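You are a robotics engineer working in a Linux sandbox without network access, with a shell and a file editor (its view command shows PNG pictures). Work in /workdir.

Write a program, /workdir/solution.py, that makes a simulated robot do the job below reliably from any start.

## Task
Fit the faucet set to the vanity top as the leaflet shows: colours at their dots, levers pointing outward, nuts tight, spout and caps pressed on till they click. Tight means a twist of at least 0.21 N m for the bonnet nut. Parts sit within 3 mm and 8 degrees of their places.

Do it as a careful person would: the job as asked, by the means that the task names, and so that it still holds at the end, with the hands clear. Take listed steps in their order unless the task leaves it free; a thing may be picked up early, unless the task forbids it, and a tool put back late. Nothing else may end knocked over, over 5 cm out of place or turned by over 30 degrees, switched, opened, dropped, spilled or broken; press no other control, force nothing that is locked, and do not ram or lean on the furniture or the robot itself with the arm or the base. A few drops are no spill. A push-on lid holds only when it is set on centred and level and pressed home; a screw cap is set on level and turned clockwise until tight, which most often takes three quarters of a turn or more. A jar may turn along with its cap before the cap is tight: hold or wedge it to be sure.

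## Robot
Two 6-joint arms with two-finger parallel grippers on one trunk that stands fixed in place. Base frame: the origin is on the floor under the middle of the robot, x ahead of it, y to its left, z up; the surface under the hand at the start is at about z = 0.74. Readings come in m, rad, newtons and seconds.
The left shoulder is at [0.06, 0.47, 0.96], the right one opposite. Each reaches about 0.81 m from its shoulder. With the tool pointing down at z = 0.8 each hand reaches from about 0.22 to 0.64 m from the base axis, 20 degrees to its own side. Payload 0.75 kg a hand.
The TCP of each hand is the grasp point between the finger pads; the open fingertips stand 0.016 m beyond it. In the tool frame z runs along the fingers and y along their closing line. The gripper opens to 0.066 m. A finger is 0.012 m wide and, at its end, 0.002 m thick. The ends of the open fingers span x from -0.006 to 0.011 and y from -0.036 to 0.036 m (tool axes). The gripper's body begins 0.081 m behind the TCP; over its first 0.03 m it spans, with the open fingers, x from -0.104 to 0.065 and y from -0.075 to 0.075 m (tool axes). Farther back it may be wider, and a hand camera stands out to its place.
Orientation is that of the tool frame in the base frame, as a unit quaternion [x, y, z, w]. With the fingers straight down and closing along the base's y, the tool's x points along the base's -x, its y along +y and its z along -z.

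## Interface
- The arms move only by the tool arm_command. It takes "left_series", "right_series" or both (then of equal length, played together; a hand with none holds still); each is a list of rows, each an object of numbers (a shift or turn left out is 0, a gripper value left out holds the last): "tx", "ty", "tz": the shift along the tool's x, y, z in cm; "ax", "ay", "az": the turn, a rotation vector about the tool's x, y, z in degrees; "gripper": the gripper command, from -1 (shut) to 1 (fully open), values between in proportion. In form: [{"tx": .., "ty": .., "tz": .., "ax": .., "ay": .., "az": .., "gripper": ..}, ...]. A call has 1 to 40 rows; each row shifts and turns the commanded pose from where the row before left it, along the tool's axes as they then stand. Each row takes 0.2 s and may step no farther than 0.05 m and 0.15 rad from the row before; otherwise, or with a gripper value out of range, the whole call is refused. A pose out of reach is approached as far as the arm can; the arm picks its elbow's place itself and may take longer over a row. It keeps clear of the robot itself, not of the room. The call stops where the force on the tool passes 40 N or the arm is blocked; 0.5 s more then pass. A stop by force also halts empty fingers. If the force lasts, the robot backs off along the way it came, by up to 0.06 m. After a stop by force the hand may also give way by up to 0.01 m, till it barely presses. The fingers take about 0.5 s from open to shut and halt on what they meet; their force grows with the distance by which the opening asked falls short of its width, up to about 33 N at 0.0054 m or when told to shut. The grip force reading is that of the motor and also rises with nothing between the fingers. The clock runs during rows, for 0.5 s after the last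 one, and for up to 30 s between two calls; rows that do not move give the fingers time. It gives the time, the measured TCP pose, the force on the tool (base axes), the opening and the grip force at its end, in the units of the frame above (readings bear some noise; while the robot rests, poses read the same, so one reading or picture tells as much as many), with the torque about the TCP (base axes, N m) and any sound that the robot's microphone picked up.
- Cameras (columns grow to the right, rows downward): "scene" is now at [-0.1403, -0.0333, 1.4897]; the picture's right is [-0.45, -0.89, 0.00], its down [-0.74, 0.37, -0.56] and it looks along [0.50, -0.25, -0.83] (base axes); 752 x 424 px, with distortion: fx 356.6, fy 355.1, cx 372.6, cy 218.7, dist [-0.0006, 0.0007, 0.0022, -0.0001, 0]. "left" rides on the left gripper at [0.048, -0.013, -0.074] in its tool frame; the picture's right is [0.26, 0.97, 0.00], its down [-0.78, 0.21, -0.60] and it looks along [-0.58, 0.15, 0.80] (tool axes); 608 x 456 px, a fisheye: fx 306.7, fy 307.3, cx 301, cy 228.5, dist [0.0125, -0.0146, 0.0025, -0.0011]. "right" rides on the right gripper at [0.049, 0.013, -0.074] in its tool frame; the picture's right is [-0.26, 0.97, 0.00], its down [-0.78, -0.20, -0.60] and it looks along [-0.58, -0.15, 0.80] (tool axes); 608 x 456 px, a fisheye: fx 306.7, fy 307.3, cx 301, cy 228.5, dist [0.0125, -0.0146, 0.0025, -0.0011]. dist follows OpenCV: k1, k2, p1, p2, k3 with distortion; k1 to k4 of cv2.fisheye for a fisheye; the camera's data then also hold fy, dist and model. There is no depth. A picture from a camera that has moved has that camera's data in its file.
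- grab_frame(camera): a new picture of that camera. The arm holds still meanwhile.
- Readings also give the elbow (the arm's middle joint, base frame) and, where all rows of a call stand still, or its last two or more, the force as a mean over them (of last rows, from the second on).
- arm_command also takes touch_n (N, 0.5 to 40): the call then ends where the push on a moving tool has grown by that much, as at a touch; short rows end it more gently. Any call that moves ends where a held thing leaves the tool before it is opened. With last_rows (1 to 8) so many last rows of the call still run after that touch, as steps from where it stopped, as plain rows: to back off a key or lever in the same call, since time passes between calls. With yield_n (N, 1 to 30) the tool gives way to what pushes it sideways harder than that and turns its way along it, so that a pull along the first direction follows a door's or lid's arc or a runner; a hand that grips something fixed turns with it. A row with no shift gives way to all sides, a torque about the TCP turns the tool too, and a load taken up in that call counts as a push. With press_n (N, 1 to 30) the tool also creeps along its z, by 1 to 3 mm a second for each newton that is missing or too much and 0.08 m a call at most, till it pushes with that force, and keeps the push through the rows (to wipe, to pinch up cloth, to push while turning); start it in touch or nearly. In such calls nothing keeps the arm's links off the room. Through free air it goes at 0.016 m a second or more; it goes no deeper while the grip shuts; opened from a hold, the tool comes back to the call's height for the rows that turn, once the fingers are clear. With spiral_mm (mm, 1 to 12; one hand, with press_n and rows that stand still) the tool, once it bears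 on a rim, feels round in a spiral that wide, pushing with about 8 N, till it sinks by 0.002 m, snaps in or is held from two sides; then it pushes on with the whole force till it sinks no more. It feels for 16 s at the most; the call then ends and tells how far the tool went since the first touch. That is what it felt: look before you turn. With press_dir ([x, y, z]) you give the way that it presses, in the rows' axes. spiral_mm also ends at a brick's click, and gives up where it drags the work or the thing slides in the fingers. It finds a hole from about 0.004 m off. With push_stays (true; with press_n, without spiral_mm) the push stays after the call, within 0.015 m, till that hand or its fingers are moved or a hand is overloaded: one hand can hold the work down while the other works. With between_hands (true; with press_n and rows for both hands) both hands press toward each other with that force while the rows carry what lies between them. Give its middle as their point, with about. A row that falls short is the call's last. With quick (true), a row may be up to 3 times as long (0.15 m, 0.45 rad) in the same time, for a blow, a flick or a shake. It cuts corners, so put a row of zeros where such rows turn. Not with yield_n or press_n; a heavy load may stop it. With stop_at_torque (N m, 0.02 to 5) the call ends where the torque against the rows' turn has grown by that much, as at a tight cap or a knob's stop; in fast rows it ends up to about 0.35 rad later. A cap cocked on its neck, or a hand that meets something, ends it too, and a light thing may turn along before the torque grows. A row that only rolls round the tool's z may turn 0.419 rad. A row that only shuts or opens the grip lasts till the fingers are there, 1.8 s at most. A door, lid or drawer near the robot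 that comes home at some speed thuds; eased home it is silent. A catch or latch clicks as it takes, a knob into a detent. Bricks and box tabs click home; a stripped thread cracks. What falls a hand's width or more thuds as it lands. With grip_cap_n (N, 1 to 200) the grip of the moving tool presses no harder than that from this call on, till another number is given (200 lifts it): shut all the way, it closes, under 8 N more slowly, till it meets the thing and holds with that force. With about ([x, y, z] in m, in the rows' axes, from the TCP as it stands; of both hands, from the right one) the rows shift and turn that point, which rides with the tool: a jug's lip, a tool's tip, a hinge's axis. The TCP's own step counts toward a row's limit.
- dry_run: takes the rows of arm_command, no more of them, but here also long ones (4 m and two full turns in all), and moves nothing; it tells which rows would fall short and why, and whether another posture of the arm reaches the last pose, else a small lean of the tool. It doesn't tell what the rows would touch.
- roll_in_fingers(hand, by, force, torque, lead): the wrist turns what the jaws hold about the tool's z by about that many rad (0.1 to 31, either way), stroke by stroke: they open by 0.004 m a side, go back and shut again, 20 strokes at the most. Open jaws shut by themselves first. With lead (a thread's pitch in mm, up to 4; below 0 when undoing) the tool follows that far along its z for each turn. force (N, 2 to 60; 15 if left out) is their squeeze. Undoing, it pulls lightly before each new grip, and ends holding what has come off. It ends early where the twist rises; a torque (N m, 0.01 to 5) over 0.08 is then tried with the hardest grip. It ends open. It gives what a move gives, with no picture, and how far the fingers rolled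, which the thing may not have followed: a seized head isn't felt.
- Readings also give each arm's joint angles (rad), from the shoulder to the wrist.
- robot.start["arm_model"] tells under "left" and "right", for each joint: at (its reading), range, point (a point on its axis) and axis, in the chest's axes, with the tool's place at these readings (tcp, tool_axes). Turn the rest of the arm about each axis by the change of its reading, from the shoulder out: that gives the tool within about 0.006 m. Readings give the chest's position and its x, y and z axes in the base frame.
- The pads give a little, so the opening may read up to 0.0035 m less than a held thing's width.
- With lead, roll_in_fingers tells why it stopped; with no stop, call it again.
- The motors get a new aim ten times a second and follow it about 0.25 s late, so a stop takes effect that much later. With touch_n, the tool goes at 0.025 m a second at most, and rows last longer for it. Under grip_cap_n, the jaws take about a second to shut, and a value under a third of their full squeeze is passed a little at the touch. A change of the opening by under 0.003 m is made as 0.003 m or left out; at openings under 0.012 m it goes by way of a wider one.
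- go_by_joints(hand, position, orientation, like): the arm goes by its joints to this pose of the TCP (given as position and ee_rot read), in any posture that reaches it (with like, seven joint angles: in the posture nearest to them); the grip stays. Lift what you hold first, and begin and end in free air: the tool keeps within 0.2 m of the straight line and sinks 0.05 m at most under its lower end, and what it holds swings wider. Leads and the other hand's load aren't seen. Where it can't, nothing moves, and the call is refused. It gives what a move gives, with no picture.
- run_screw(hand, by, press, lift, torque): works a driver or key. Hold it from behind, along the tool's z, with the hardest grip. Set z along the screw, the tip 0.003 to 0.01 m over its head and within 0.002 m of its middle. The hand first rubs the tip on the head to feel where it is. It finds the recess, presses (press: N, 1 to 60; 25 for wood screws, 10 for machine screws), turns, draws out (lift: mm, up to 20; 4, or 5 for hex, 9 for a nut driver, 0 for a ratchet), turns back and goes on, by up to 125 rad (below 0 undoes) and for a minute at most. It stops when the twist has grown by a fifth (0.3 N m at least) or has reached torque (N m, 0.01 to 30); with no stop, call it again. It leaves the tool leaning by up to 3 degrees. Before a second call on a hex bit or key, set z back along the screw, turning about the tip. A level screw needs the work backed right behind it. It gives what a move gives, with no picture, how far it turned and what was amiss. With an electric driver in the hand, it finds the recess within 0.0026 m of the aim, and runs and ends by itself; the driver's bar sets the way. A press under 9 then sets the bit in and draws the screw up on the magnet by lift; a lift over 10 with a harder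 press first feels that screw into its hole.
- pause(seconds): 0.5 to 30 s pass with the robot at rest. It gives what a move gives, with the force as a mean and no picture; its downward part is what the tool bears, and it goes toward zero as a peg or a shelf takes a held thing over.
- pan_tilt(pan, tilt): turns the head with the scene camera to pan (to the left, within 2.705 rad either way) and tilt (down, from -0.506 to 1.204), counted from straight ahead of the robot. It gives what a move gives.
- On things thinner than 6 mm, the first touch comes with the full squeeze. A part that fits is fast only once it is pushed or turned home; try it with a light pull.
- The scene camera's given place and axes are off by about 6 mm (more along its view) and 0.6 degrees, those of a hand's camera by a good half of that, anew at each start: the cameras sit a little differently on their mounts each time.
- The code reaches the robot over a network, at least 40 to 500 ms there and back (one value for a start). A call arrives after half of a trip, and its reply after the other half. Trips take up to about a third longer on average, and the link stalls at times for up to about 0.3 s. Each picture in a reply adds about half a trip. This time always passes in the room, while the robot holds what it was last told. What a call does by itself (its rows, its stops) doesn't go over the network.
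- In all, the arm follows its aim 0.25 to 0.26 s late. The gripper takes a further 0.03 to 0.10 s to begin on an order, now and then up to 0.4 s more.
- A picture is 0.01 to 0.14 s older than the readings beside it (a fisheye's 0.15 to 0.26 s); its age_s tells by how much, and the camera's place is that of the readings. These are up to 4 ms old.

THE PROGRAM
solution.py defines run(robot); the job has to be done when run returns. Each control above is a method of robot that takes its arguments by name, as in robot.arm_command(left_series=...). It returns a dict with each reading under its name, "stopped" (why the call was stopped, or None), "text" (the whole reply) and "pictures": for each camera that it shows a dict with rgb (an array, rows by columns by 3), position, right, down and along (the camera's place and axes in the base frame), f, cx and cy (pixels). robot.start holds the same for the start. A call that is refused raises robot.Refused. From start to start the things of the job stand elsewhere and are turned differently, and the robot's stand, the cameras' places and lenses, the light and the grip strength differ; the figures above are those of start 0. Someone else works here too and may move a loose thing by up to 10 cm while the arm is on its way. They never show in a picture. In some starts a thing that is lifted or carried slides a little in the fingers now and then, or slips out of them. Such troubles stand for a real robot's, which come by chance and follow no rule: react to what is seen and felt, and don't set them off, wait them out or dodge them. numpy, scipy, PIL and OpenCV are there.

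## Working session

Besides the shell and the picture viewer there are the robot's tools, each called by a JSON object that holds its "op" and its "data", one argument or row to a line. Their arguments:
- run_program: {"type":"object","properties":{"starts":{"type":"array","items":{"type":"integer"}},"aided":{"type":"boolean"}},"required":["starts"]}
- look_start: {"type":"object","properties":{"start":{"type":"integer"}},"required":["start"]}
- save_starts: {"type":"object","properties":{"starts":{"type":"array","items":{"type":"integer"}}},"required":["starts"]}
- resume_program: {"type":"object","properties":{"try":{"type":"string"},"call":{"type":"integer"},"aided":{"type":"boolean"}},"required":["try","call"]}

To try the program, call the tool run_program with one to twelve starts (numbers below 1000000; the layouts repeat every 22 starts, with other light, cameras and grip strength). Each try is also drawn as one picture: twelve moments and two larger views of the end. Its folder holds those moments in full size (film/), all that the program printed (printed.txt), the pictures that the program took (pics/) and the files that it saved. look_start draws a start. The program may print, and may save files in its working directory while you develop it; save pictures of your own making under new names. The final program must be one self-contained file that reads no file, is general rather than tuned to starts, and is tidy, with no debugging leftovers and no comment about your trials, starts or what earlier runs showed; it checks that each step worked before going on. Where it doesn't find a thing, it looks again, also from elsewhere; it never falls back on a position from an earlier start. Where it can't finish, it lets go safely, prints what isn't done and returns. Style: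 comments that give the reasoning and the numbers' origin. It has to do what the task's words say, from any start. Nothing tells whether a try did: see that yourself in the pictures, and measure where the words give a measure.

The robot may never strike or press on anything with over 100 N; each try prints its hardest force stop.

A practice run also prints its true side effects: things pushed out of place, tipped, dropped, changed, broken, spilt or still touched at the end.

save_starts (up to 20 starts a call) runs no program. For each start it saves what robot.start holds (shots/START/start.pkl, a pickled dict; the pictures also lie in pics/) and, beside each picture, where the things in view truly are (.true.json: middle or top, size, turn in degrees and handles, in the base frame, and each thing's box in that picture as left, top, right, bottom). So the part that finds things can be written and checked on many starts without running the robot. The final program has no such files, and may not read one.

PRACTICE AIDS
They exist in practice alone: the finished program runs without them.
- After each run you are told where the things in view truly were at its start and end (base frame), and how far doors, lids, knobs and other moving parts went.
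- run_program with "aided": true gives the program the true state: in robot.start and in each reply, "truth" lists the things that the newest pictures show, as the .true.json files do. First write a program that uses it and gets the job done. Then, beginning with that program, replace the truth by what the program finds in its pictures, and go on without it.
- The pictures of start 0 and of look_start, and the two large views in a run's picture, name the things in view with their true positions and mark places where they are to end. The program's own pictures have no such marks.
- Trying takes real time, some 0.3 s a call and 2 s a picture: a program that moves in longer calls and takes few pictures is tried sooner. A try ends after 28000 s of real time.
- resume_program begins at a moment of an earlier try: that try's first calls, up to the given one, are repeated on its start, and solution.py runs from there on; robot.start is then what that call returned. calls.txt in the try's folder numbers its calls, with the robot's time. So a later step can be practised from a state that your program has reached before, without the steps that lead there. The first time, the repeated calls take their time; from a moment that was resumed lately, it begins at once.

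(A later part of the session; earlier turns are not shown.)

```bash
cd /workdir; cat src/d_shapes.py; cat dev/w2.py
```

```text
# ---------------------------------------------------------------- the things of the job

TABLE = 0.74
DECK = TABLE + 85 * MM
TIGHT = 0.21   # N m

# Places on the vanity top. Its frame has the origin at the foot of the spout's shank,
# x toward the back and y to the left.
SHANK = ORIGIN
VALVES = np.array([(0, 101.6, 0), (0, -101.6, 0)]) * MM
DOTS = np.array([(-11, 152.3, 0), (-11, -152.3, 0)]) * MM
GUIDE = np.array([39, 0, 0]) * MM
DRAIN = np.array([-118.5, 0, -50]) * MM
CORNERS = np.array([(51.8, 210.4, -2.5), (-228, 210.4, -2.5), (-228, -210.4, -2.5), (51.8, -210.4, -2.5)]) * MM


def box(xs, ys, zs):
    return np.array(list(itertools.product(xs, ys, zs))) * MM


def oblong(length, width, height):
    return box((length / 2, -length / 2), (width / 2, -width / 2), [height])[[0, 2, 3, 1]]


def disc(radius, count):
    return circle(radius * MM, 0, np.arange(count) * 2 * np.pi / count)


def stub(bore, radius, height):
    return Lathe((bore, 0), (17.5, 0), (17.5, 2), (radius, 2), (radius, height), (bore, height))


DECK_MARKS = [(Slab(CORNERS), SHANK), (Wire(disc(8, 16)), DOTS[0]), (Wire(disc(8, 16)), DOTS[1])]
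VANITY = Group(*DECK_MARKS, (Wire(disc(27, 36), disc(15.6, 24)), DRAIN), (stub(4.7, 7.75, 44), SHANK),
               (stub(8.8, 12, 28), VALVES[0]), (stub(8.8, 12, 28), VALVES[1]),
               (Lathe((5.5, 0), (6.7, 0), (6.7, 30), (5.5, 30)), GUIDE))

# The four rims round the basin: each one's top, and the foot of its sloping wall.
RIMS = [np.r_[box(*top, [0]), box(*foot, [-50])] for top, foot in (
    (((-50, 52), (-210, 210)), ([-76], (-210, 210))), (((-228, -207), (-210, 210)), ([-177], (-210, 210))),
    (((-228, 52), (133, 210)), ((-228, 52), [108])), (((-228, 52), (-210, -133)), ((-228, 52), [-108])))]
BASIN = box((-207, -50), (-133, 133), [-50])
# The leaflet is an A3 sheet that leans back on a prop. The robot's stand, with the arms' feet on it,
# overhangs the table.
SHEET = np.array([(-66, 208, 2), (66, 208, 268), (66, -208, 268), (-66, -208, 2)]) * MM
LEAFLET = np.r_[box((-85, 100), (-220, 220), [0]), box((50, 80), (-220, 220), [280])]
STAND = [box((-300, 178), (-625, 625), (740, 860))] + [box((-20, 150), (y - 70, y + 70), [895]) for y in (470, -470)]

# Classes of colour. Odd is whatever differs from the ground round it.
CLOTH, BLACK, GREY, WHITE, WOOD, BRASS, RED, BLUE, ODD = (1 << bit for bit in range(9))


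def band(radius, height):
    return disc(radius, 12)[0] + Z * height * MM


OVER = (1e-6, 0, 1)   # upside down


class Kind:
    """A sort of part. Its origin is on its axis, at its foot. The looks are pairs of colours and
    of the points on and beside it that have them. It stands with one direction down, and falls
    with one of some others. Where glints pass for edges, a fit is begun from several headings (degrees)."""

    def __init__(self, name, shape, looks=(), falls=(), stands=-Z, round_=True, holds=(), headings=(0,)):
        self.name, self.shape, self.round, self.holds = name, shape, round_, holds
        self.stands, self.falls = stands, falls
        self.restarts = [Pose(R=turn(Z * angle * DEG)) for angle in headings]
        self.looks = [*looks] + [(kind.looks[-1][0], seat(kind.looks[-1][1])) for kind, seat, _ in holds]
        self.points = shape.hull()
        self.radius, self.top = self.points[:, 1:].max(0)
        self.middle = (self.points.min(0) + self.points.max(0)) / 2

    def resting(self, down, yaw):
        """Its pose on level ground, with its middle over the origin."""
        R = turn(Z * yaw) @ swing(unit(down), -Z)
        return Pose(-np.r_[R[:2] @ self.middle, (self.points @ R[2]).min()], R)

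    def postures(self, downs, step):
        return [self.resting(down, yaw * DEG) for down in downs
                for yaw in range(0, 1 if self.round and norm(down[:2]) < 0.1 else 360, step)]


# The sections are measured in close-ups of the parts.
CARTRIDGE_SHAPE = Lathe((0, 0), (8.2, 0), (8.2, 7), (8.2, 22.8), (10.5, 22.8), (10.5, 26.2), (6.5, 26.2),
                        (6.5, 31.7), (6.5, 44), (4.45, 45.3), (4.45, 71.1), (3.2, 73), (0, 73))
CAP_SHAPE = Lathe((4.8, 0), (9.05, 0), (9.05, 10.5), (7.15, 13.5), (0, 13.5), (0, 9), (4.8, 9))
CARTRIDGES = [Kind(f'{name} cartridge', CARTRIDGE_SHAPE, [(colour, band(3, 38))], [(1, 0, 0.12), (1, 0, -0.1)])
              for name, colour in (('red', RED), ('blue', BLUE))]
CAPS = [Kind(f'{name} cap', CAP_SHAPE, [(colour, band(4, 9)), (CLOTH, band(20, 0))], [X, OVER])
        for name, colour in (('red', RED), ('blue', BLUE))]
NUT = Kind('bonnet nut', Lathe((12.5, 0), (16.1, 0), (16.1, 17.6), (7, 17.9), (7, 16), (12.5, 16)),
           [(BRASS, band(11, 15)), (CLOTH, band(28, 0))], [X, OVER])
RING = Kind('base ring', Lathe((18.3, 0), (26.55, 0), (26.55, 7.4), (18.3, 7.4)),
            [(BLACK, band(22.5, 6)), (CLOTH, band(8, 0)), (CLOTH, band(36, 0))])
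SLEEVE = Kind('seal sleeve', Lathe((8.8, 0), (12.1, 0), (12.1, 17), (8.8, 17)),
              [(WHITE, band(10.5, 15)), (CLOTH, band(24, 0))], [X])
BELL = Kind('handle bell', Lathe((22, 0), (25.6, 0), (25.6, 8.9), (23.7, 11), (21.6, 16), (20.2, 28), (17.6, 35),
                                 (13.6, 40), (11.9, 44), (11.9, 46), (6.9, 46), (6.9, 41), (17, 28)),
            [(GREY | WHITE, band(9.5, 45)), (BLACK | CLOTH, band(2, 45)), (CLOTH, band(38, 0))],
            [(1, 0, 0.29), OVER])
STOPPER = Kind('drain stopper', Lathe((0, 0), (15, 0), (15, 19.5), (6.8, 19.5), (6.8, 30.4), (17.5, 30.4),
                                      (17.5, 33.7), (19.2, 33.7), (19.2, 41.5), (16.6, 44.9), (0, 44.9)),
               [(GREY | WHITE, band(13, 45)), (GREY | WHITE, band(2, 45)), (CLOTH, band(38, 0))],
               [(1, 0, -0.12), OVER])
PIN = Kind('lift pin', Lathe((0, 0), (2.5, 0), (2.5, 73.9), (6.5, 73.9), (6.5, 86), (4.5, 88), (0, 88)),
           [(GREY | WHITE, band(2, 81))], [(1, 0, -0.055)])
LEVER = Kind('lever', Group((Lathe((4.85, 0), (11.85, 0), (11.85, 14.3), (11.15, 15.8), (4.85, 15.8)), ORIGIN),
                            (Tube((12, 9.9, 5.5, 7), (30, 11.8, 5.1, 6), (50, 13.2, 4.6, 6.6), (68, 11.3, 4.7, 7.2)),
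                             ORIGIN),
                            (Wire(circle(7 * MM, 10.8 * MM, np.linspace(-1.2, 1.2, 14))), X * 66.8 * MM)),
             [(GREY | WHITE, band(8, 15)), (GREY | WHITE, box(range(20, 70, 5), [0], [12]))],
             [(0.085, 1, 0), (0.085, -1, 0), OVER], (0.12, 0, -1), round_=False, headings=range(-24, 25, 2))
SPOUT = Kind('spout', Group((Lathe((0, 0), (25.5, 0), (25.5, 7), (21.7, 11), (19.6, 16), (17.3, 35), (14.6, 60),
                                   (14.1, 83), (9, 90), (4, 93), (0, 93.5)), ORIGIN),
                            (Tube((0, 83, 14.1, 14.1), (8, 107.5, 13.5, 13.5), (27.5, 122.2, 13, 13),
                                  (51.6, 125.3, 12.6, 12.6), (74.3, 116.5, 12.1, 12.1), (88.5, 96.2, 11.9, 11.9)),
                             ORIGIN)),
             [(GREY | WHITE, box(range(25, 70, 5), [0], [126]))], [(0.04, 1, 0.11), (0.04, -1, 0.11)], round_=False)
DROOP = turn(Y * 2 * DEG)   # a lever's handle weighs it down on its peg
# The holders: which parts come on them, where, and how deep their holes or high their pegs are.
BLOCK = Kind('drilled block', Slab(oblong(180, 60, 28)), [(WOOD, box(range(-80, 81, 20), (-22, 22), [27]))],
             round_=False, holds=[(kind, Pose((x * MM, 0, 5.7 * MM)), 22 * MM)
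                                  for kind, x in ((CARTRIDGES[0], -60), (PIN, 0), (CARTRIDGES[1], 60))])
BOARD = Kind('peg board', Slab(oblong(190, 140, 17.5)), [(WOOD, box(range(-84, 85, 21), (-60, 0, 60), [18]))],
             round_=False, holds=[(LEVER, Pose(np.array([-70, y, 18]) * MM, DROOP), 20 * MM) for y in (-40, 40)]
             + [(SPOUT, Pose(np.array([60, 40, 18]) * MM, turn(-Z * np.pi / 2)), 40 * MM)])
INVENTORY = {BOARD: 1, BLOCK: 1, CAPS[0]: 1, CAPS[1]: 1, NUT: 2, SLEEVE: 1, BELL: 2, STOPPER: 1, RING: 3}

OPEN = 66 * MM
HARDEST = 200   # the grip cap that leaves the full squeeze


class Grip:
    """How a round stretch of a part is gripped: at what height and width (mm), with what squeeze
    (N), how far beyond and before the TCP (mm), and at which angles of the hand to the part (degrees).
    A rough grip only serves to set the part down elsewhere."""

    def __init__(self, height, width, force, depth, before=4, cost=0.0, rough=False, aside=0.0, axis=Z, play=16,
                 yaws=(0,), tilts=range(-48, 49, 8), leans=(0,)):
        self.point, self.axis, self.width, self.force = np.array([aside, 0, height]) * MM, axis, width * MM, force
        self.pad, self.gape = np.array([before, 0, depth]) * MM, min((width + play) * MM, OPEN)
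        self.cost, self.rough = cost, rough
        self.angles = np.array(list(itertools.product(yaws, tilts, leans))) * DEG

    def grasp(self, yaw, tilt, lean=0.0):
        """The hand's pose in the frame of the part. On a handle, it leans about that."""
        R = turn(X * lean) @ hand_axes(yaw, tilt) if self.axis[0] else hand_axes(yaw, tilt, lean)
        return Pose(self.point - R @ self.pad, R)

    def grasps(self, kind):
        """All grasps in which the part keeps short of the hand's body."""
        grasps = (self.grasp(*angles) for angles in self.angles)
        return [grasp for grasp in grasps if grasp.inv(kind.points)[:, 2].min() > -62 * MM]


def both(*angles):
    return [*angles] + [-angle for angle in angles]


def makeshifts(width, force, upper, lower):
    """Grips with the very tips: near the top of a part that lies or is hemmed in, and near the
    foot of one that is upside down."""
    return [Grip(upper, width, force, 13.5, cost=1.5),
            Grip(upper, width, force, 12.5, cost=4, rough=True, play=10, tilts=(0, *both(20, 35, 45), 55),
                 leans=(0, *both(8, 16))),
            Grip(lower, width, force, 13, cost=4, rough=True, tilts=both(124, 135, 146))]


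def astride(height, width, force, depth=14.5, **more):
    """Grips that serve to lay a fallen part elsewhere: wide and askew, or narrow."""
    more.update(cost=4, rough=True, tilts=both(*range(30, 151, 15)))
    return [Grip(height, width, force, depth, leans=(0, *both(25)), **more),
            Grip(height, width, force, depth, play=8, **more)]


# The squeeze is no harder than the weight asks for: hard fingers flick away what slips from
# them. Ring and sleeve are rubber and have to stay round. The spout hangs from its neck.
NUT_GRIP = Grip(10, 32.2, 10, 9)
STEEP = (-56, -48, 48, 56, 64, 70)   # to stand up what lies
HANDLE = dict(aside=26, axis=X, yaws=(0, 180))
PIVOT = Grip(7, 23.6, 12, 13, cost=4, rough=True, yaws=(0, 180), tilts=both(124, 130, 135))   # on an upturned lever
GRIPS = {**dict.fromkeys(CARTRIDGES, [Grip(41, 13, 14, 10.5), Grip(58, 8.8, 20, 9, cost=1),
                                      Grip(58, 8.8, 25, 14, cost=3, tilts=STEEP), *astride(15, 16.4, 16)]),
         NUT: [NUT_GRIP, *makeshifts(32.2, 10, 12, 8)],
         RING: [Grip(5.2, 52.8, 4.5, 13, tilts=(0,)),   # tilted fingers take it with their low corners
                Grip(5.2, 52.8, 4.5, 13.5, before=-1, tilts=range(-40, 0, 8)),
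                Grip(5.2, 52.8, 4.5, 13.5, before=8, tilts=range(8, 49, 8)),
                Grip(5.2, 8.2, 10, 13, cost=4, rough=True, aside=22.4, yaws=both(90), play=10, leans=(0, -12, 12))],
         SLEEVE: [Grip(11, 24.2, 6, 12), *makeshifts(24.2, 6, 11, 6)],
         BELL: [Grip(22, 42.5, 14, 10), *makeshifts(42.5, 14, 24, 22)[:2], makeshifts(51, 14, 5, 5)[2]],
         LEVER: [Grip(9, 23.6, 20, 11, yaws=(0, 180)), Grip(9, 23.6, 20, 11, cost=0.5, yaws=both(15, 30, 150, 165)),
                 Grip(11.4, 12, 25, 12, play=11, tilts=(-16, 0, 16), leans=both(20, 28), **HANDLE),
                 Grip(11.4, 12, 25, 14, cost=4, rough=True, play=8, tilts=range(-32, 33, 16),
                      leans=range(45, 316, 15), **HANDLE), PIVOT],
         **dict.fromkeys(CAPS, [Grip(8, 18, 8, 12), *makeshifts(18, 8, 8, 5)]),
         STOPPER: [Grip(38, 38, 12, 12), *makeshifts(38, 12, 38, 38)[:2], makeshifts(30, 14, 10, 10)[2]],
         PIN: [Grip(80, 13, 12, 9), Grip(80, 13, 12, 13.5, cost=3, play=10, tilts=STEEP), *astride(80, 13, 12)],
         SPOUT: [Grip(108, 27, HARDEST, 2, aside=8, yaws=(0, 180)),
                 Grip(72, 28.5, HARDEST, 9, cost=4, yaws=both(90), tilts=both(32, 40, 48, 56)),
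                 *astride(66, 28.7, HARDEST, 9, yaws=both(90, 65, 115))]}
# The pin can't stand by itself, so it changes hands; the left one then holds it by its rod.
PASSING = [Grip(height, 4.9, 12, 8, cost=(height - 40) / 8, tilts=STEEP) for height in (40, 48)]


class Fit:
    """Heights (mm) of a part's foot over its place: when it is home, when it is only set on,
    when the close fit begins, and when it is clear of all that stands there."""

    def __init__(self, *heights):
        self.home, self.rest, self.gate, self.clear = np.array(heights) * MM


FITS = {**dict.fromkeys(CARTRIDGES, Fit(5.5, 5.5, 28, 28)), NUT: Fit(19, 24, 35, 79), RING: Fit(0, 0, 3, 79),
        SLEEVE: Fit(4.5, 4.5, 44, 44), BELL: Fit(8, 8, 10, 79), LEVER: Fit(54, 54, 79, 79),
        **dict.fromkeys(CAPS, Fit(70.3, 71.5, 79, 79)), STOPPER: Fit(-27.5, -27.5, 0, 0), PIN: Fit(0, 0, 30, 30),
        SPOUT: Fit(7, 12, 44, 44)}
exec(open('/workdir/dev/lib.py').read());exec(open('/workdir/dev/tr.py').read())
def trace(*a): pass
def cases():
    for run,n,t,V in pickle.load(open('/tmp/lev.pkl','rb')):
        job=load_state(f'runs/{run}/done_{n}.pkl');part=job.scene.parts.pop()
        yield run[-3:]+':%d'%n,t,job,part,[HandView(getattr(job,s),{**p,'rgb':cv2.imdecode(p['rgb'],1)},q,o) for p,s,q,o in V]
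if __name__=='__main__':
    ims={7:[],180:[]}
    for name,t,job,part,views in cases():
        if len(ims[t])<12 and name[:3] not in [i[0] for i in ims[t]]:
            ims[t]+=[(name[:3],cv2.resize(v.rgb[:,:,::-1],None,fx=1,fy=1) if 0 else crop(v,[(Wire(disc(.1,4)),Pose(part.middle))],210,label='%s t%d'%(name,t),box=(*v.project(part.middle),70))) for v in views]
    sheet([i[1] for i in ims[7]+ims[180]],6)
```

View /workdir/pics/m1.png

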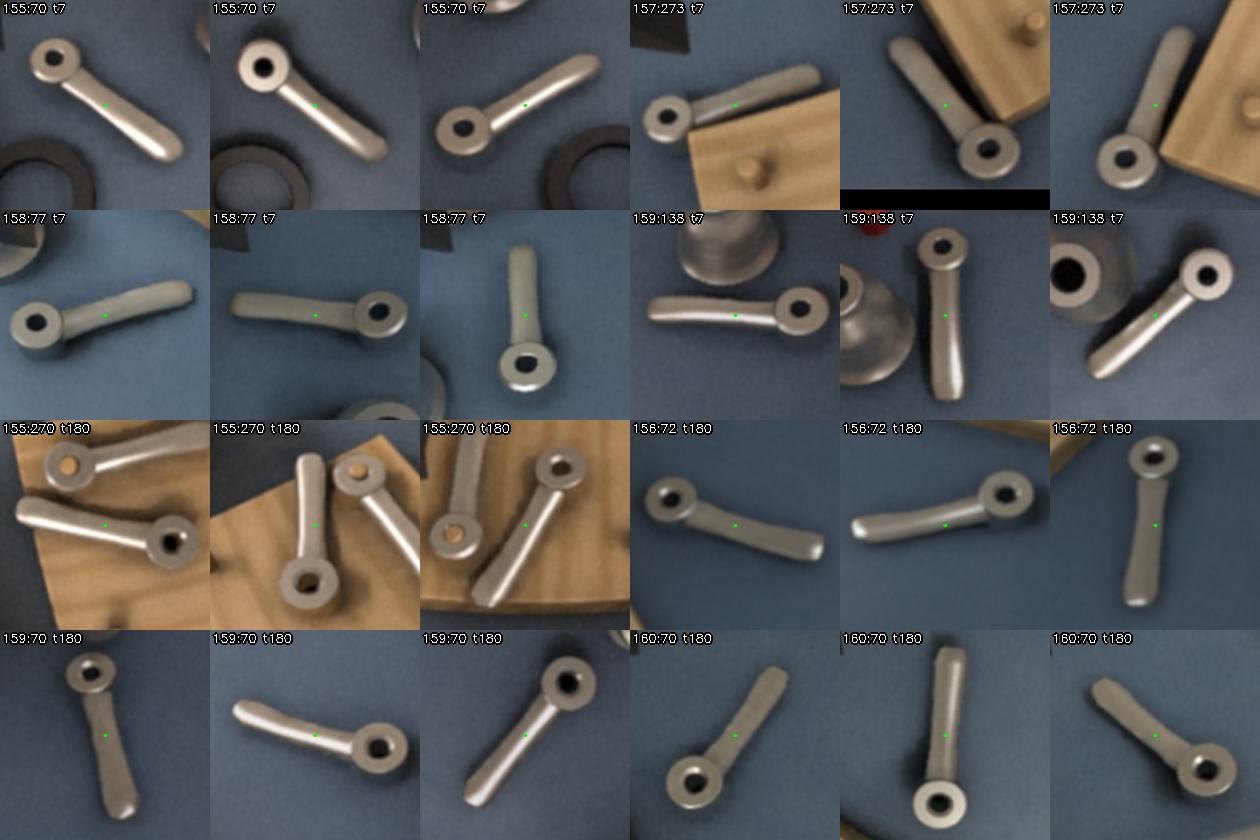

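```bash
cd /workdir; cat src/c_vision.py
```

```text
# ---------------------------------------------------------------- outlines

def circle(radius, height, angles):
    """Points and tangents of a level circle round the z axis."""
    c, s = np.cos(angles), np.sin(angles)
    return np.c_[radius * c, radius * s, height + 0 * c], np.c_[-s, c, 0 * c]


def joined(outlines):
    return tuple(np.concatenate(column) for column in zip(*outlines))


class Lathe:
    """A solid of revolution, given by its section: (radius, height) in mm, anticlockwise.
    A point within a straight side stands for the edge of a painted band."""
    CELL = 0.2 * MM

    def __init__(self, *section):
        self.section = np.array(section, float) * MM
        self.radius, self.top = self.section.max(0)
        self.bottom = self.section[:, 1].min()
        self.sides = np.roll(self.section, -1, 0) - self.section
        self.normals = unit(self.sides[:, ::-1] * [1, -1])
        cells = np.round((self.section - [0, self.bottom]) / self.CELL).astype(np.int32) + [0, 2]
        solid = np.zeros(cells.max(0)[::-1] + 3, np.uint8)
        cv2.fillPoly(solid, [cells.astype(np.int32)], 1)
        self.solid = cv2.erode(solid, np.ones((3, 3), np.uint8)).astype(bool)

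    def hides(self, points, eye):
        """Which points are behind this solid, seen from the eye."""
        size = np.hypot(self.radius, (self.top - self.bottom) / 2) + MM
        hidden = norm(np.cross(Z * (self.top + self.bottom) / 2 - eye, unit(points - eye))) < size
        steps = np.r_[0.6:12:0.8, 12:130:1.8] * MM
        along = points[hidden, None] + unit(eye - points[hidden])[:, None] * steps[:, None]
        rows = np.clip((along[..., 2] - self.bottom) / self.CELL + 2.5, 0, len(self.solid) - 1)
        columns = np.minimum(norm(along[..., :2]) / self.CELL + 0.5, self.solid.shape[1] - 1)
        hidden[hidden] = self.solid[rows.astype(int), columns.astype(int)].any(1)
        return hidden

    def outline(self, eye, spacing):
        """Points and tangents of the rims and flanks that show as edges from the eye."""
        away, bearing = max(norm(eye[:2]), 1e-6), heading(eye)
        pieces = []
        for i, (r, h) in enumerate(self.section):
            before, after = self.normals[i - 1], self.normals[i]
            if r > 0:
                angles = np.linspace(0, 2 * np.pi, max(10, int(6.3 * r / spacing)), endpoint=False)
                sight = np.c_[away * np.cos(angles) - r, np.full(len(angles), eye[2] - h)]
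                front, back = sight @ before > 0, sight @ after > 0
                # A bend of under 40 degrees shows only where it is the silhouette.
                shown = front != back if np.cos(40 * DEG) < before @ after < 1 - 1e-9 else front | back
                pieces.append(circle(r, h, angles[shown] + bearing))
            if abs(after[0]) > 0.05 and r + self.sides[i, 0] / 2 > 0:
                grazing = (r - after[1] * (eye[2] - h) / after[0]) / away
                for angle in np.arccos(grazing) * np.array([1, -1]) if abs(grazing) < 1 else ():
                    plane = np.array([[np.cos(angle + bearing), np.sin(angle + bearing), 0], Z])
                    start, side = self.section[i] @ plane, self.sides[i] @ plane
                    count = round(norm(np.cross(side, unit(eye - start))) / spacing)
                    shares = (np.arange(count)[:, None] + 0.5) / max(count, 1)
                    pieces.append((start + shares * side, np.tile(unit(side), (count, 1))))
        points, tangents = joined(pieces)
        shown = ~self.hides(points, eye)
        return points[shown], tangents[shown]

    def hull(self):
        angles = np.arange(16) * np.pi / 8
        return np.concatenate([circle(r, h, angles)[0] for r, h in self.section])


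class Wire:
    """Fixed edges: points with their tangents."""

    def __init__(self, *pieces):
        self.points, self.tangents = joined(pieces)

    def outline(self, eye, spacing):
        return self.points, self.tangents

    def hull(self):
        return self.points


def line(a, b, count):
    return np.linspace(a, b, count), np.tile(unit(np.subtract(b, a)), (count, 1))


class Slab:
    """A flat top with rounded edges, which show sharply only on the sides away from the eye."""

    def __init__(self, corners):
        self.sides = list(zip(corners, np.roll(corners, -1, 0)))

    def hull(self):
        return np.array([corner * [1, 1, level] for corner, _ in self.sides for level in (0, 1)])

    def covers(self, points):
        return np.all([np.cross(b - a, points - a)[:, 2] > 0 for a, b in self.sides], 0)

    def hides(self, points, eye):
        shares = np.maximum(self.sides[0][0][2] - points[:, 2:], 0) / (eye[2] - points[:, 2:])
        return self.covers(points + shares * (eye - points)) & ~self.covers(points)

    def outline(self, eye, spacing):
        return joined(line(0.95 * a + 0.05 * b, 0.05 * a + 0.95 * b, 20)
                      for a, b in self.sides if np.cross(unit(b - a), eye - a)[2] > 0.01)


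class Tube:
    """An oval bar that is bent in the xz plane, given by points of its middle line:
    (x, z, half its thickness, half its width) in mm."""

    def __init__(self, *knots):
        knots = np.array(knots, float) * MM
        way = np.r_[0, np.cumsum(norm(np.diff(knots[:, :2], axis=0)))]
        x, z, thick, wide = CubicSpline(way, knots)(np.arange(0, way[-1], 0.15 * MM)).T
        self.middle, self.radii = np.c_[x, 0 * x, z], np.c_[thick, wide, thick]

    def hides(self, points, eye):
        rays, middle = unit(points - eye), self.middle[::20] - eye
        along = rays @ middle.T
        inside = (self.radii[::20].min(1) - 0.5 * MM) ** 2 - (norm(middle) ** 2 - along ** 2)
        return ((inside > 0) & (along - np.sqrt(abs(inside)) < norm(points - eye)[:, None])).any(1)

    def outline(self, eye, spacing):
        along = unit(np.gradient(self.middle, axis=0))
        across = np.cross(along, eye - self.middle)
        # The nearer the eye, the farther toward it the rays graze the bar.
        sine = np.minimum(norm(self.radii * unit(across)) / norm(across), 1)[:, None]
        pieces = []
        for side in (1, -1):
            normals = side * np.sqrt(1 - sine ** 2) * unit(across) + sine * unit(np.cross(across, along))
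            flank = self.middle + self.radii * unit(self.radii * normals)
            # Where a bend is seen end-on, a short stretch of it makes a long stretch of outline.
            way = np.cumsum(norm(np.gradient(unit(flank - eye), axis=0))) * norm(eye)
            chosen = np.unique(way // (1.5 * spacing), return_index=True)[1]
            chosen = chosen[(sine[chosen, 0] < 1) & ~self.hides(flank[chosen], eye)]
            pieces.append((flank[chosen], unit(np.cross(normals, eye - flank))[chosen]))
        return joined(pieces)

    def hull(self):
        stations = np.linspace(0, len(self.middle) - 1, 10).astype(int)
        return np.concatenate([self.middle[stations] + way * self.radii[stations] for way in (*EYE, *-EYE)])


class Group:
    """Shapes, each with its offset; the solids among them hide the rest."""

    def __init__(self, *members):
        self.members = [(shape, np.array(offset, float)) for shape, offset in members]

    def outline(self, eye, spacing):
        pieces = []
        for index, (shape, offset) in enumerate(self.members):
            points, tangents = shape.outline(eye - offset, spacing)
            points = points + offset
            for other, (solid, place) in enumerate(self.members):
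                if other != index and hasattr(solid, 'hides'):
                    shown = ~solid.hides(points - place, eye - place)
                    points, tangents = points[shown], tangents[shown]
            pieces.append((points, tangents))
        return joined(pieces)

    def hides(self, points, eye):
        return np.any([solid.hides(points - place, eye - place)
                       for solid, place in self.members if hasattr(solid, 'hides')], 0)

    def hull(self):
        return np.concatenate([shape.hull() + offset for shape, offset in self.members])


class Exposed:
    """What shows of a shape that is sunk in up to some height and stands among other solids,
    which are given with their poses in its frame."""

    def __init__(self, shape, height, solids=()):
        self.shape, self.height, self.solids = shape, height, solids

    def outline(self, eye, spacing):
        points, tangents = self.shape.outline(eye, spacing)
        shown = points[:, 2] > self.height
        for solid, pose in self.solids:
            shown[shown] = ~solid.hides(pose.inv(points[shown]), pose.inv(eye))
        return points[shown], tangents[shown]


# ---------------------------------------------------------------- pictures

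class Match:
    """A shape laid over a picture: its pose, the share of its outline that lies on edges,
    the share that is in view, and the information (inverse covariance) on its twist."""

    def __init__(self, pose, score=0.0, seen=0.0, information=np.zeros((6, 6))):
        self.pose, self.score, self.seen, self.information = pose, score, seen, information


class View:
    """A picture of a hand's fisheye, with the pose of the camera."""

    def __init__(self, picture, camera=None):
        self.camera = camera
        self.focal = np.array([picture['f'], picture['fy']])
        self.centre = np.array([picture['cx'], picture['cy']])
        self.angles = np.linspace(0, 1.5, 400)
        self.radii = self.angles * np.polyval(np.r_[picture['dist'][::-1], 1], self.angles ** 2)
        # Blur mixes light, not grey values, so edges lie true in the squared picture.
        light = cv2.GaussianBlur(picture['rgb'].astype(np.float32) ** 2, (0, 0), 0.7)
        self.rgb = np.sqrt(light).astype(np.uint8)
        # Brightness and two colour differences; colour counts more, as shadows don't change it.
        mixed = light @ np.float32([[1 / 3, 1 / 3, 1 / 3], [0.8, 0, -0.8], [-0.5, 1, -0.5]]).T
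        grey = np.sqrt(cv2.GaussianBlur(mixed[..., 0], (0, 0), 5) + 100)[..., None]
        # The slopes are in 32nds of a grey value per pixel. Dark patches have less grain, so theirs count more.
        gain = 0.5 / grey / np.minimum(grey / 100, 1) ** 0.4
        self.slopes = [np.int16(cv2.Scharr(mixed, -1, *order) * gain) for order in ((1, 0), (0, 1))]
        self.grain = max(18, float(np.percentile(norm(self.slopes[0][20:200:2, 100:500:2]), 40)))
        self.clear = np.zeros(self.rgb.shape[:2], np.uint8)
        cv2.circle(self.clear, tuple(self.centre.astype(int)), 332, 1, -1)   # the lens's image circle
        self.clear[:3] = self.clear[-3:] = self.clear[:, :3] = self.clear[:, -3:] = 0

    @property
    def pose(self):
        return self.camera

    def project(self, points):
        local = self.pose.inv(points)
        angle = np.arctan2(norm(local[..., :2]), local[..., 2])
        radius = np.interp(angle, self.angles, self.radii)
        return self.centre + self.focal * unit(local[..., :2]) * radius[..., None]

    def rays(self, pixels):
        flat = (np.asarray(pixels, float) - self.centre) / self.focal
        angle = np.interp(norm(flat), self.radii, self.angles)[..., None]
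        return np.concatenate([unit(flat) * np.sin(angle), np.cos(angle)], -1) @ self.pose.R.T

    def on_level(self, pixels, height):
        rays = self.rays(pixels)
        return self.pose.p + rays * (height - self.pose.p[2]) / np.minimum(rays[..., 2:], -1e-3)

    @staticmethod
    def sample(image, pixels, how=cv2.INTER_LINEAR):
        flat = np.asarray(pixels, np.float32).reshape(-1, 2)
        count = len(flat)
        flat = np.resize(flat, (count // 1000 + 1, 1000, 2))   # remap takes no very long rows
        values = cv2.remap(image, flat, None, how).reshape(-1, *image.shape[2:])
        return values[:count].reshape(*pixels.shape[:-1], *image.shape[2:])

    def shows(self, pixels):
        return self.sample(self.clear, pixels, cv2.INTER_NEAREST) > 0

    def cover(self, points, margin=3):
        """Marks what lies behind the convex hull of these points as not seen."""
        hull = cv2.convexHull(np.round(self.project(points)).astype(np.int32))
        cv2.fillConvexPoly(self.clear, hull, 0)
        cv2.polylines(self.clear, [hull], True, 0, 2 * margin)

    def outline(self, shape, pose, pixels_apart=2.5):
        """The shape's edge points (in its own frame), their pixels and the normals there."""
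        eye = pose.inv(self.pose.p)
        points, tangents = shape.outline(eye, pixels_apart * norm(eye) / self.focal[0])
        pixels = self.project(pose(points))
        along = unit(self.project(pose(points + 0.1 * MM * tangents)) - pixels)
        return points, pixels, along[:, ::-1] * [1, -1]

    def contrast(self, pixels, normals):
        """How steeply the picture changes across an edge, less how it changes along it."""
        dx, dy = (self.sample(slope, pixels) for slope in self.slopes)
        nx, ny = normals[..., :1].astype(np.float32), normals[..., 1:].astype(np.float32)
        across = norm(dx * nx + dy * ny)
        return across, np.maximum(across - norm(dx * ny - dy * nx), 0)

    def edgeness(self, contrast):
        """From 0 for grain to 1 for a clear edge, so that no glint outweighs a whole rim."""
        return contrast ** 2 / (contrast ** 2 + (2.5 * self.grain) ** 2)

    def tally(self, shape, pose, shifts):
        """For each shift of the shape, how many points of its outline lie on edges, and out of how many."""
        points, _, normals = self.outline(shape, pose, 3.5)
        if not len(points):
            return np.zeros(len(shifts)), np.ones(len(shifts))
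        every = max(1, len(points) // 120)
        pixels = self.project(pose(points[::every]) + shifts[:, None])
        shown = self.shows(pixels)
        edges = self.edgeness(self.contrast(pixels, normals[::every])[1]) * shown
        return edges.sum(1), shown.sum(1) + 0.2 * shown.shape[1] + 1

    def slide(self, shape, pose, shifts):
        return pose.shifted(shifts[np.divide(*self.tally(shape, pose, shifts)).argmax()])

    def fit(self, shape, pose, doubt, prior=None, reaches=(3, 2, 1.5, 1.2)):
        """Pulls the outline onto the nearest edges. The doubt is the covariance of the twist
        from the prior pose; the reaches tell how many pixels each round searches."""
        prior, stiffness = prior or pose, np.linalg.inv(doubt)
        for reach in reaches:
            points, pixels, normals = self.outline(shape, pose)
            shown = self.shows(pixels)
            if shown.sum() < 8:
                return Match(pose)
            points, pixels, normals = points[shown], pixels[shown], normals[shown]
            steps = np.arange(-np.ceil(2 * reach), np.ceil(2 * reach) + 0.1, 0.5)
            across, contrast = self.contrast(pixels[:, None] + steps[:, None] * normals[:, None],
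                                             normals[:, None])
            low, mid, high = across[:, :-4], across[:, 2:-2], across[:, 4:]
            peak = (mid >= across[:, 1:-3]) & (mid > across[:, 3:-1])
            offsets = steps[2:-2] + np.clip((high - low) / np.maximum(4 * mid - 2 * low - 2 * high, 1e-6),
                                            -0.5, 0.5)
            strength = peak * self.edgeness(contrast[:, 2:-2])
            appeal = strength * np.sqrt(mid) * np.exp(-0.5 * (offsets / reach) ** 2)
            best = np.arange(len(points)), appeal.argmax(1)
            offsets, strength = offsets[best], strength[best]
            weights = strength / (1 + (2 * offsets / reach) ** 2)
            slopes = np.transpose([((self.project(pose.nudged(step)(points)) - pixels) * normals).sum(1)
                                   for step in np.eye(6) * 1e-5]) / 1e-5
            # Neighbouring edge points share their errors, so each counts as good to a pixel only.
            information = slopes.T @ (slopes * weights[:, None])
            pull = slopes.T @ (weights * offsets) + stiffness @ pose.twist_to(prior)
            twist = np.linalg.solve(information + stiffness, pull)
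            pose = pose.nudged(twist)
        score = np.mean(strength * np.exp(-0.5 * (offsets - slopes @ twist) ** 2))
        return Match(pose, score, shown.mean(), information)

    def best_fit(self, shape, poses, doubt, prior):
        """The best of the fits from these poses. One that is less likely has to fit better."""
        return max((self.fit(shape, pose, doubt, prior, (4, 3, 2, 1.5, 1.2)) for pose in poses),
                   key=lambda match: match.score - 0.014 * surprise(prior.twist_to(match.pose), doubt))


def surprise(twist, doubt):
    """The twist's size in standard deviations."""
    return np.sqrt(twist @ np.linalg.solve(doubt, twist))


def grid(reach, step, u=X, v=Y):
    """Shifts that fill a disc in the plane of u and v."""
    ticks = np.arange(-int(reach / step), int(reach / step) + 1) * step
    a, b = (m.ravel() for m in np.meshgrid(ticks, ticks))
    inside = np.hypot(a, b) <= reach
    return a[inside, None] * u + b[inside, None] * v


def spread(level, height, tilt=1e-5, yaw=1e-5, axes=EYE):
    """The covariance of a twist in the given axes, from its standard deviations."""
    root = np.diag([level, level, height, tilt, tilt, yaw]) @ block_diag(axes, axes)
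    return root.T @ root
```

```bash
cd /workdir; cat src/k_plan.py; cat src/a_geom.py; cat dev/w1.py
```

```text
# ---------------------------------------------------------------- planning

def cloud_of(arm):
    """Points of the hand and of what it holds."""
    points = hand_points(arm.opening)
    return points if arm.load is None else np.r_[points, arm.held(arm.load.kind.points)]


def ascent(arm, start, level):
    """Joint angles from a posture up to a level, as plumb as the arm's reach allows."""
    pose, path = arm.chain.pose(start), [start]
    inward, rise = unit((arm.shoulder - pose.p) * [1, 1, 0]), max(level - pose.p[2], 0)
    for step in np.diff(np.linspace(0, rise, int(np.ceil(rise / 0.025)) + 1)):
        postures = (arm.reach(pose.shifted(Z * step + inward * i * MM), 0.03, path[-1]) for i in range(0, 48, 3))
        # Where the wrist can't keep the hand as it is, the shoulder alone lifts it.
        raised = path[-1] - np.eye(6)[1] * step / norm((pose.p - arm.shoulder)[:2])
        path.append(next((q for q in postures if q is not None), raised))
        pose = arm.chain.pose(path[-1])
    return path


def route(arm, goal, terrain):
    """The lowest way up, across and down to the goal that clears everything."""
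    cloud, end = cloud_of(arm), arm.reach(goal)
    if end is None:
        raise Trouble(f'the {arm.side} hand cannot reach')
    for level in np.arange(TABLE + 0.05, TABLE + 0.45, 0.03):
        up, down = ascent(arm, arm.q, level), ascent(arm, end, level)
        across = arm.sweep(up[-1], down[-1])
        if all(terrain.headroom(arm.chain.pose(q)(cloud), 20 * MM) > 18 * MM for q in [up[-1]] + across):
            return up[1:] + across + down[-2::-1]
    raise Trouble(f'the {arm.side} hand finds no free way')


def strain(arm, q):
    """What a posture costs: a nearly straight elbow or wrist steers badly."""
    return (3 * max(0, 0.9 - q[2] + arm.chain.crook) ** 2 + 6 * max(0, 0.6 - abs(q[4])) ** 2
            + 0.3 * q[3] ** 2 + 0.06 * q[5] ** 2)


def rate(arm, hand, cloud, terrain, rise):
    """The cost of having the hand there and drawing it straight up; infinite if it can't be."""
    if hand.axis[2] > -0.3 or abs(hand.R[2, 1]) > 0.8:   # the fingers have to come down on either side
        return np.inf
    low, high = (arm.reach(hand.shifted(Z * height), 0.04) for height in (-5 * MM, rise))
    if low is None or high is None or max(abs(low[3]), abs(high[3])) > 1.4 or low[4] * high[4] < 0:
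        return np.inf
    points = hand(cloud)
    # The vanity's rim and the robot's stand overhang, so tips that come aslant may reach a little way under them.
    under = (points[:, 2] < TABLE + 28 * MM) & (terrain.height(points, 4 * MM) > DECK - MM)
    points[under, :2] -= hand.axis[:2] * (25 if hand.p[0] < 0.2 else 12) * MM
    squeezes = ((2, 0, np.inf), (2, 1.5, 0.5), (4, 0, 2), (8, 0, 0.7), (20, 0, 0.2))   # mm beside, mm below, cost
    return strain(arm, high) + sum(cost for beside, below, cost in squeezes
                                   if terrain.headroom(points, beside * MM) < below * MM)


class Stop:
    """A pose in which a part rests, is held aloft for the other hand, or dangles on its tip; and
    how far it has to rise from there to be clear."""

    def __init__(self, pose, clear=0.0, aloft=False, dangling=False):
        self.pose, self.clear, self.aloft, self.dangling = pose, clear, aloft, dangling


def laid(lever):
    """No hand can turn a lever right over on the table. But if it dangles by its hub and is drawn
    backward on its tip, it pivots between the fingers and comes to lie like this."""
    flat = LEVER.resting(LEVER.stands, heading(lever.R[:, 1]) - np.pi / 2)
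    return Pose([*(lever(PIVOT.point) - 85 * MM * flat.R[:, 0])[:2], TABLE + flat.p[2]], flat.R)


def laying(hand, lever):
    """The hand's poses for that: level at first, lest the tip dig in, and ever more upright."""
    hub = lever(PIVOT.point)
    way = laid(lever)(PIVOT.point) - hub + Z * 4 * MM
    return [hand.turned(turn(lever.R[:, 1] * 35 * DEG * s), hub).shifted(way * [s, s, s * s])
            for s in np.linspace(0, 1, 16)]


class Carry:
    """A way to take a part to a stop: the arm, its grip and grasp, and the part's pose at the end."""

    def __init__(self, cost=np.inf, arm=None, grip=None, grasp=None, stop=None, end=None):
        self.cost, self.arm, self.grip, self.grasp, self.stop, self.end = cost, arm, grip, grasp, stop, end


TURNS = [Pose(R=turn(Z * yaw * DEG)) for yaw in range(0, 360, 15)]


def turns(arm, kind, grip, grasp, stop, terrain):
    """A round part may be turned at will: the turns in which the grasp does at the stop, with
    their costs, the best first."""
    cloud, found = hand_points(grip.gape), []
    for way in TURNS if kind.round else TURNS[:1]:
        hand = stop.pose @ way @ grasp
        cost = rate(arm, hand, cloud, terrain, max(stop.clear, 15 * MM) + 22 * MM)
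        if cost < np.inf and stop.dangling:
            cost = max(rate(arm, pose, cloud, terrain, 30 * MM) for pose in laying(hand, stop.pose))
        if cost < np.inf:
            tilt = np.arccos(min(-hand.axis[2], 1))
            found.append((cost + tilt ** 2 + 0.25 * tilt + hand.R[2, 1] ** 2, way))
    return sorted(found, key=lambda pair: pair[0])


def takings(arm, kind, grips, start, terrain, misses=()):
    """The ways to take a part, the best first. Hand poses like those that have missed cost more."""
    def penalty(hand):
        return sum(3 * np.exp(-norm(hand.twist_to(miss) / np.repeat([0.03, 0.6], 3)) ** 2) for miss in misses)

    found = []
    for grip in grips:
        for grasp in grip.grasps(kind):
            found += cheapest(Carry(cost + grip.cost + penalty(start.pose @ way @ grasp), arm, grip, way @ grasp)
                              for cost, way in turns(arm, kind, grip, grasp, start, terrain))[:1]
    return cheapest(found)[:20]


def carries(kind, ways, stop, terrain):
    """Those of the ways that also do at the stop, the best first."""
    return cheapest(Carry(taking.cost + cost, taking.arm, taking.grip, taking.grasp, stop, stop.pose @ way)
                    for taking in ways
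                    for cost, way in turns(taking.arm, kind, taking.grip, taking.grasp, stop, terrain))


def cheapest(ways):
    return sorted(ways, key=lambda way: way.cost)


class Planner:
    """Finds the next carry on a part's best way to its goal, which only the right arm reaches."""

    def __init__(self, scene, part, goal, misses):
        self.scene, self.part, self.kind, self.goal, self.misses = scene, part, part.kind, goal, misses
        self.right, self.left = scene.arms
        self.terrain, self.fallen = scene.terrain([part]), part.pose.axis[2] < 0.7

    def passes(self, arm):
        return self.kind is PIN and arm is self.left and not self.fallen

    def finish(self, start, giver=None):
        """The best carry from a stop to the goal. At a stop aloft, the giver's hand is in the way."""
        grips, terrain = [grip for grip in GRIPS[self.kind] if not grip.rough], self.terrain
        if giver:
            terrain = self.scene.terrain([self.part], [giver(body) for body in hand_bodies(OPEN / 2)])
        ways = takings(self.right, self.kind, grips, start, terrain, self.misses)
        return (carries(self.kind, ways, self.goal, terrain) + [Carry()])[0]

    def stops(self, arm):
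        """Free places on the table and on the vanity's rim that suit this arm and the right one."""
        kind = self.kind
        table = box(range(-260, 41, 30), both(*range(270, 481, 30)), [-85])
        rim = box(range(-180, -50, 30), both(171), [0])[:0 if kind in CARTRIDGES else None]   # they topple easily
        points = sorted(self.scene.vanity.pose(np.r_[table, rim]),
                        key=lambda point: sum((norm(point - a.shoulder) - 0.45) ** 2 for a in (arm, self.right)))
        low = [point for point in points if point[2] < DECK - MM and point[0] > 0.27]
        roomy = [point for point in low if self.terrain.height(point, 60 * MM) < DECK - 0.03]

        def free(places, posture, **how):
            body, near = posture(kind.points), self.terrain.height
            if how:
                body = np.r_[body, laid(posture)(kind.points)]
            return [Stop(posture.shifted(place), **how) for place in places
                    if near(place + body, 16 * MM).max() < place[2] + MM
                    and near(place + 1.3 * body).min() > place[2] - 2 * MM]

        def lying(downs, **how):
            return [stop for posture in kind.postures(downs, 45) for stop in free(roomy, posture, **how)[:8:4]]

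        def leads_on(stop):
            ways = takings(arm, kind, GRIPS[kind], stop, self.terrain)
            return any(way.cost < 8 for onward in stops for way in carries(kind, ways, onward, self.terrain))

        if self.passes(arm):
            return [Stop(Pose(point + Z * 0.11), aloft=True) for point in low[:6:2]]
        yaws = () if kind in (PIN, SPOUT) else range(0, 1 if kind.round else 360, 90)
        stops = [stop for yaw in yaws
                 for stop in free(points, kind.resting(kind.stands, yaw * DEG))[:16:2 if kind.round else 5]]
        sides = kind.falls[:1 if kind.round else 2] * int(self.fallen)
        if kind is LEVER and self.part.pose.axis[2] < -0.7:
            stops, sides = lying([(0.91, 0, -0.41)], dangling=True), [OVER]
        # What has fallen over may first have to be laid where the hand gets at it better.
        return stops + [stop for stop in lying(sides) if kind is not LEVER or leads_on(stop)]

    def search(self, unseen):
        """Looks two carries ahead. A way on that isn't in sight by then is taken to cost so much."""
        kind, start = self.kind, Stop(self.part.pose, self.part.clear)
        held = [Carry(0.0, arm, arm.grip, arm.held.inv) for arm in self.scene.arms if arm.load]
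        best = Carry()
        if not held:
            best = self.finish(start)
        elif self.left.load and kind is PIN:
            best = self.finish(start, self.left.pose)
        elif self.right.load and not self.right.grip.rough:
            best = (carries(kind, held, self.goal, self.terrain) + [best])[0]
        total, detour = best.cost, 1.5
        for arm in () if total < (np.inf if held else 2) else [held[0].arm] if held else self.scene.arms:
            grips = PASSING if self.passes(arm) else GRIPS[kind]
            stops = self.stops(arm)
            ways = stops and (held or takings(arm, kind, grips, start, self.terrain, self.misses))
            for stop in stops:
                ways = [way for way in ways if way.cost + detour < total]
                for first in carries(kind, ways, stop, self.terrain)[:24 if stop.aloft else 1:2]:
                    if first.cost + detour < total:
                        # The giver is taken to be a little higher, as the part may slide down in its fingers.
                        giver = first.end.shifted(Z * 6 * MM) @ first.grasp if stop.aloft else None
                        rest = self.finish(Stop(laid(first.end) if stop.dangling else first.end), giver).cost
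                        if not stop.aloft:   # more upright is better in any case
                            rest = min(rest, 10 if first.end.axis[2] > start.pose.axis[2] + 0.5 else unseen)
                        if first.cost + detour + rest < total:
                            best, total = first, first.cost + detour + rest
        trace('plan', self.part, best, total)
        return best

    def next_carry(self):
        for unseen in (np.inf, np.inf, 30):
            carry = self.search(unseen)
            if carry.arm:
                return carry
            self.terrain.pare()
        if self.right.load or self.left.load:
            raise Trouble(f'no way was found to carry the {self.kind.name}')
        raise Astray(self.part, self.part.middle, 'lies where no hand can grip it')   # or it was seen amiss


def plan_strokes(arm, nut, terrain):
    """The hand's poses, 5 degrees apart, through the longest clockwise stroke round a nut.
    The farther away the nut is, the more the hand has to be tilted."""
    cloud, best, merit = hand_points(NUT_GRIP.gape), [], 0
    for tilt in np.arange(0, 40, 4) * DEG:
        stroke = []
        for yaw in arm.bearing(nut) + np.arange(100, -101, -5) * DEG:
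            hand = Pose(nut) @ NUT_GRIP.grasp(yaw, tilt) @ Pose(X * 2 * MM)   # the nut nearer the wrist's axis
            stroke = stroke + [hand] if rate(arm, hand, cloud, terrain, 14 * MM) < 1.2 else []
            if len(stroke) / (1 + 8 * tilt) > merit:
                best, merit = stroke, len(stroke) / (1 + 8 * tilt)
    if len(best) < 5:
        raise Trouble('the hand has no room to turn the nut')
    return best


def viewpoint(arm, target, distance, yaw=0.0, tilt=0.0, lean=0.0):
    """A hand pose that has the target in the part of the picture beyond the fingertips; tilted
    further where the arm is too short."""
    bearing = arm.bearing(target)
    for more in np.arange(0, 80, 3) * DEG:
        R = turn(about_z(bearing)[:, 1] * -more) @ hand_axes(bearing + yaw, tilt, lean)
        pose = Pose(target - R @ (arm.mount.p + distance * unit([-0.25, 0, 1])), R)
        if arm.reach(pose, 0.12) is not None:
            return pose
    return None


def lookouts(arm, target, distance, tilts, terrain):
    """Three hand poses from which the target is in plain sight: the nearest, then the most different."""
    eyes, chosen = {}, []
    for yaw, tilt in itertools.product(range(-75, 76, 25), tilts):
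        pose = viewpoint(arm, target, distance, yaw * DEG, tilt * DEG)
        if pose and abs(arm.reach(pose)[3]) < 1.2 and terrain.headroom(pose(hand_points(OPEN)), 20 * MM) > 18 * MM:
            eyes[pose] = pose(arm.mount.p)
    plain = [pose for pose, eye in eyes.items()
             if terrain.headroom(np.linspace(target + 0.04 * unit(eye - target), eye, 40), 8 * MM) > 0]
    while eyes and len(chosen) < min(3, len(eyes)):
        def novelty(pose):
            return min([norm(eyes[pose] - eyes[other]) for other in chosen],
                       default=-0.1 * norm(arm.pose.twist_to(pose))) + (pose in plain)

        chosen.append(max((pose for pose in eyes if pose not in chosen), key=novelty))
    return chosen
import itertools
import re

import cv2
import numpy as np
from scipy.interpolate import CubicSpline
from scipy.linalg import block_diag
from scipy.spatial.transform import Rotation

MM = 0.001
DEG = np.pi / 180
EYE = np.eye(3)
X, Y, Z = EYE
ORIGIN = np.zeros(3)


# ---------------------------------------------------------------- geometry

def unit(v):
    v = np.asarray(v, float)
    return v / np.maximum(np.linalg.norm(v, axis=-1, keepdims=True), 1e-12)


def norm(v):
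    return np.linalg.norm(v, axis=-1)


def turn(vector):
    """Rotation matrix of a rotation vector."""
    return cv2.Rodrigues(np.array(vector, float))[0]


def turn_of(matrix):
    return Rotation.from_matrix(matrix).as_rotvec()


def swing(a, b):
    """The shortest rotation that takes direction a to direction b."""
    axis = np.cross(a, b)
    return turn(unit(axis) * np.arctan2(norm(axis), np.dot(a, b)))


def heading(v):
    return np.arctan2(v[1], v[0])


class Pose:
    """A rigid placement; calling it carries points out of its frame."""

    def __init__(self, p=(0, 0, 0), R=EYE):
        self.p, self.R = np.array(p, float), np.array(R, float)

    def __call__(self, points):
        return np.asarray(points, float) @ self.R.T + self.p

    def __matmul__(self, other):
        return Pose(self(other.p), self.R @ other.R)

    @property
    def inv(self):
        return Pose(-self.p @ self.R, self.R.T)

    @property
    def axis(self):
        return self.R[:, 2]

    def shifted(self, by):
        return Pose(self.p + by, self.R)

    def turned(self, R, about=None):
        about = self.p if about is None else about
        return Pose(about + R @ (self.p - about), R @ self.R)

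    def nudged(self, twist):
        """Shifted by twist[:3] and turned by twist[3:], both in its own axes."""
        return self @ Pose(twist[:3], turn(twist[3:]))

    def twist_to(self, other):
        step = self.inv @ other
        return np.r_[step.p, turn_of(step.R)]


def hand_axes(yaw, tilt=0.0, lean=0.0):
    """Tool axes with the fingers down, tilted toward the heading yaw and leant to its left."""
    return turn(Z * yaw) @ turn(Y * (np.pi - tilt)) @ turn(X * -lean)
exec(open('/workdir/dev/lib.py').read());exec(open('/workdir/dev/tr.py').read())
def trace(*a): pass
D=[]
for d in sorted(glob.glob('runs/040*')):
    run=d.split('/')[-1];T=open(d+'/out.txt',errors='ignore').read();L=rec.load(run);last=None
    for n,t in re.findall(r'(\d+) +FOUND .*\| \(.*?\) t(\d+)',T):
        n,t=int(n),int(t)
        if t not in (7,180): continue
        job=load_state(f'{d}/done_{n}.pkl');part=job.scene.parts[-1]
        if last is not None and norm(last-part.middle)<.008: continue
        last=part.middle;V=[]
        for i in [i for i in range(n+1) if L[i][0]=='grab_frame'][-3:]:
            a=getattr(job,L[i][1]['camera']);pic=L[i][2]['pictures'][a.side];r=[l[2] for l in L[:i+1] if a.side+'_gripper_width' in l[2]][-1]
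            V.append((pic,a.side,a.nominal.joints(camera_of(pic)@a.read_mount.inv,np.delete(r[a.side+'_joint angles'],2)*a.signs),r[a.side+'_gripper_width']))
        D.append((run,n,t,V))
pickle.dump(D,open('/tmp/lev.pkl','wb'));print(len(D),[d[2] for d in D])
```

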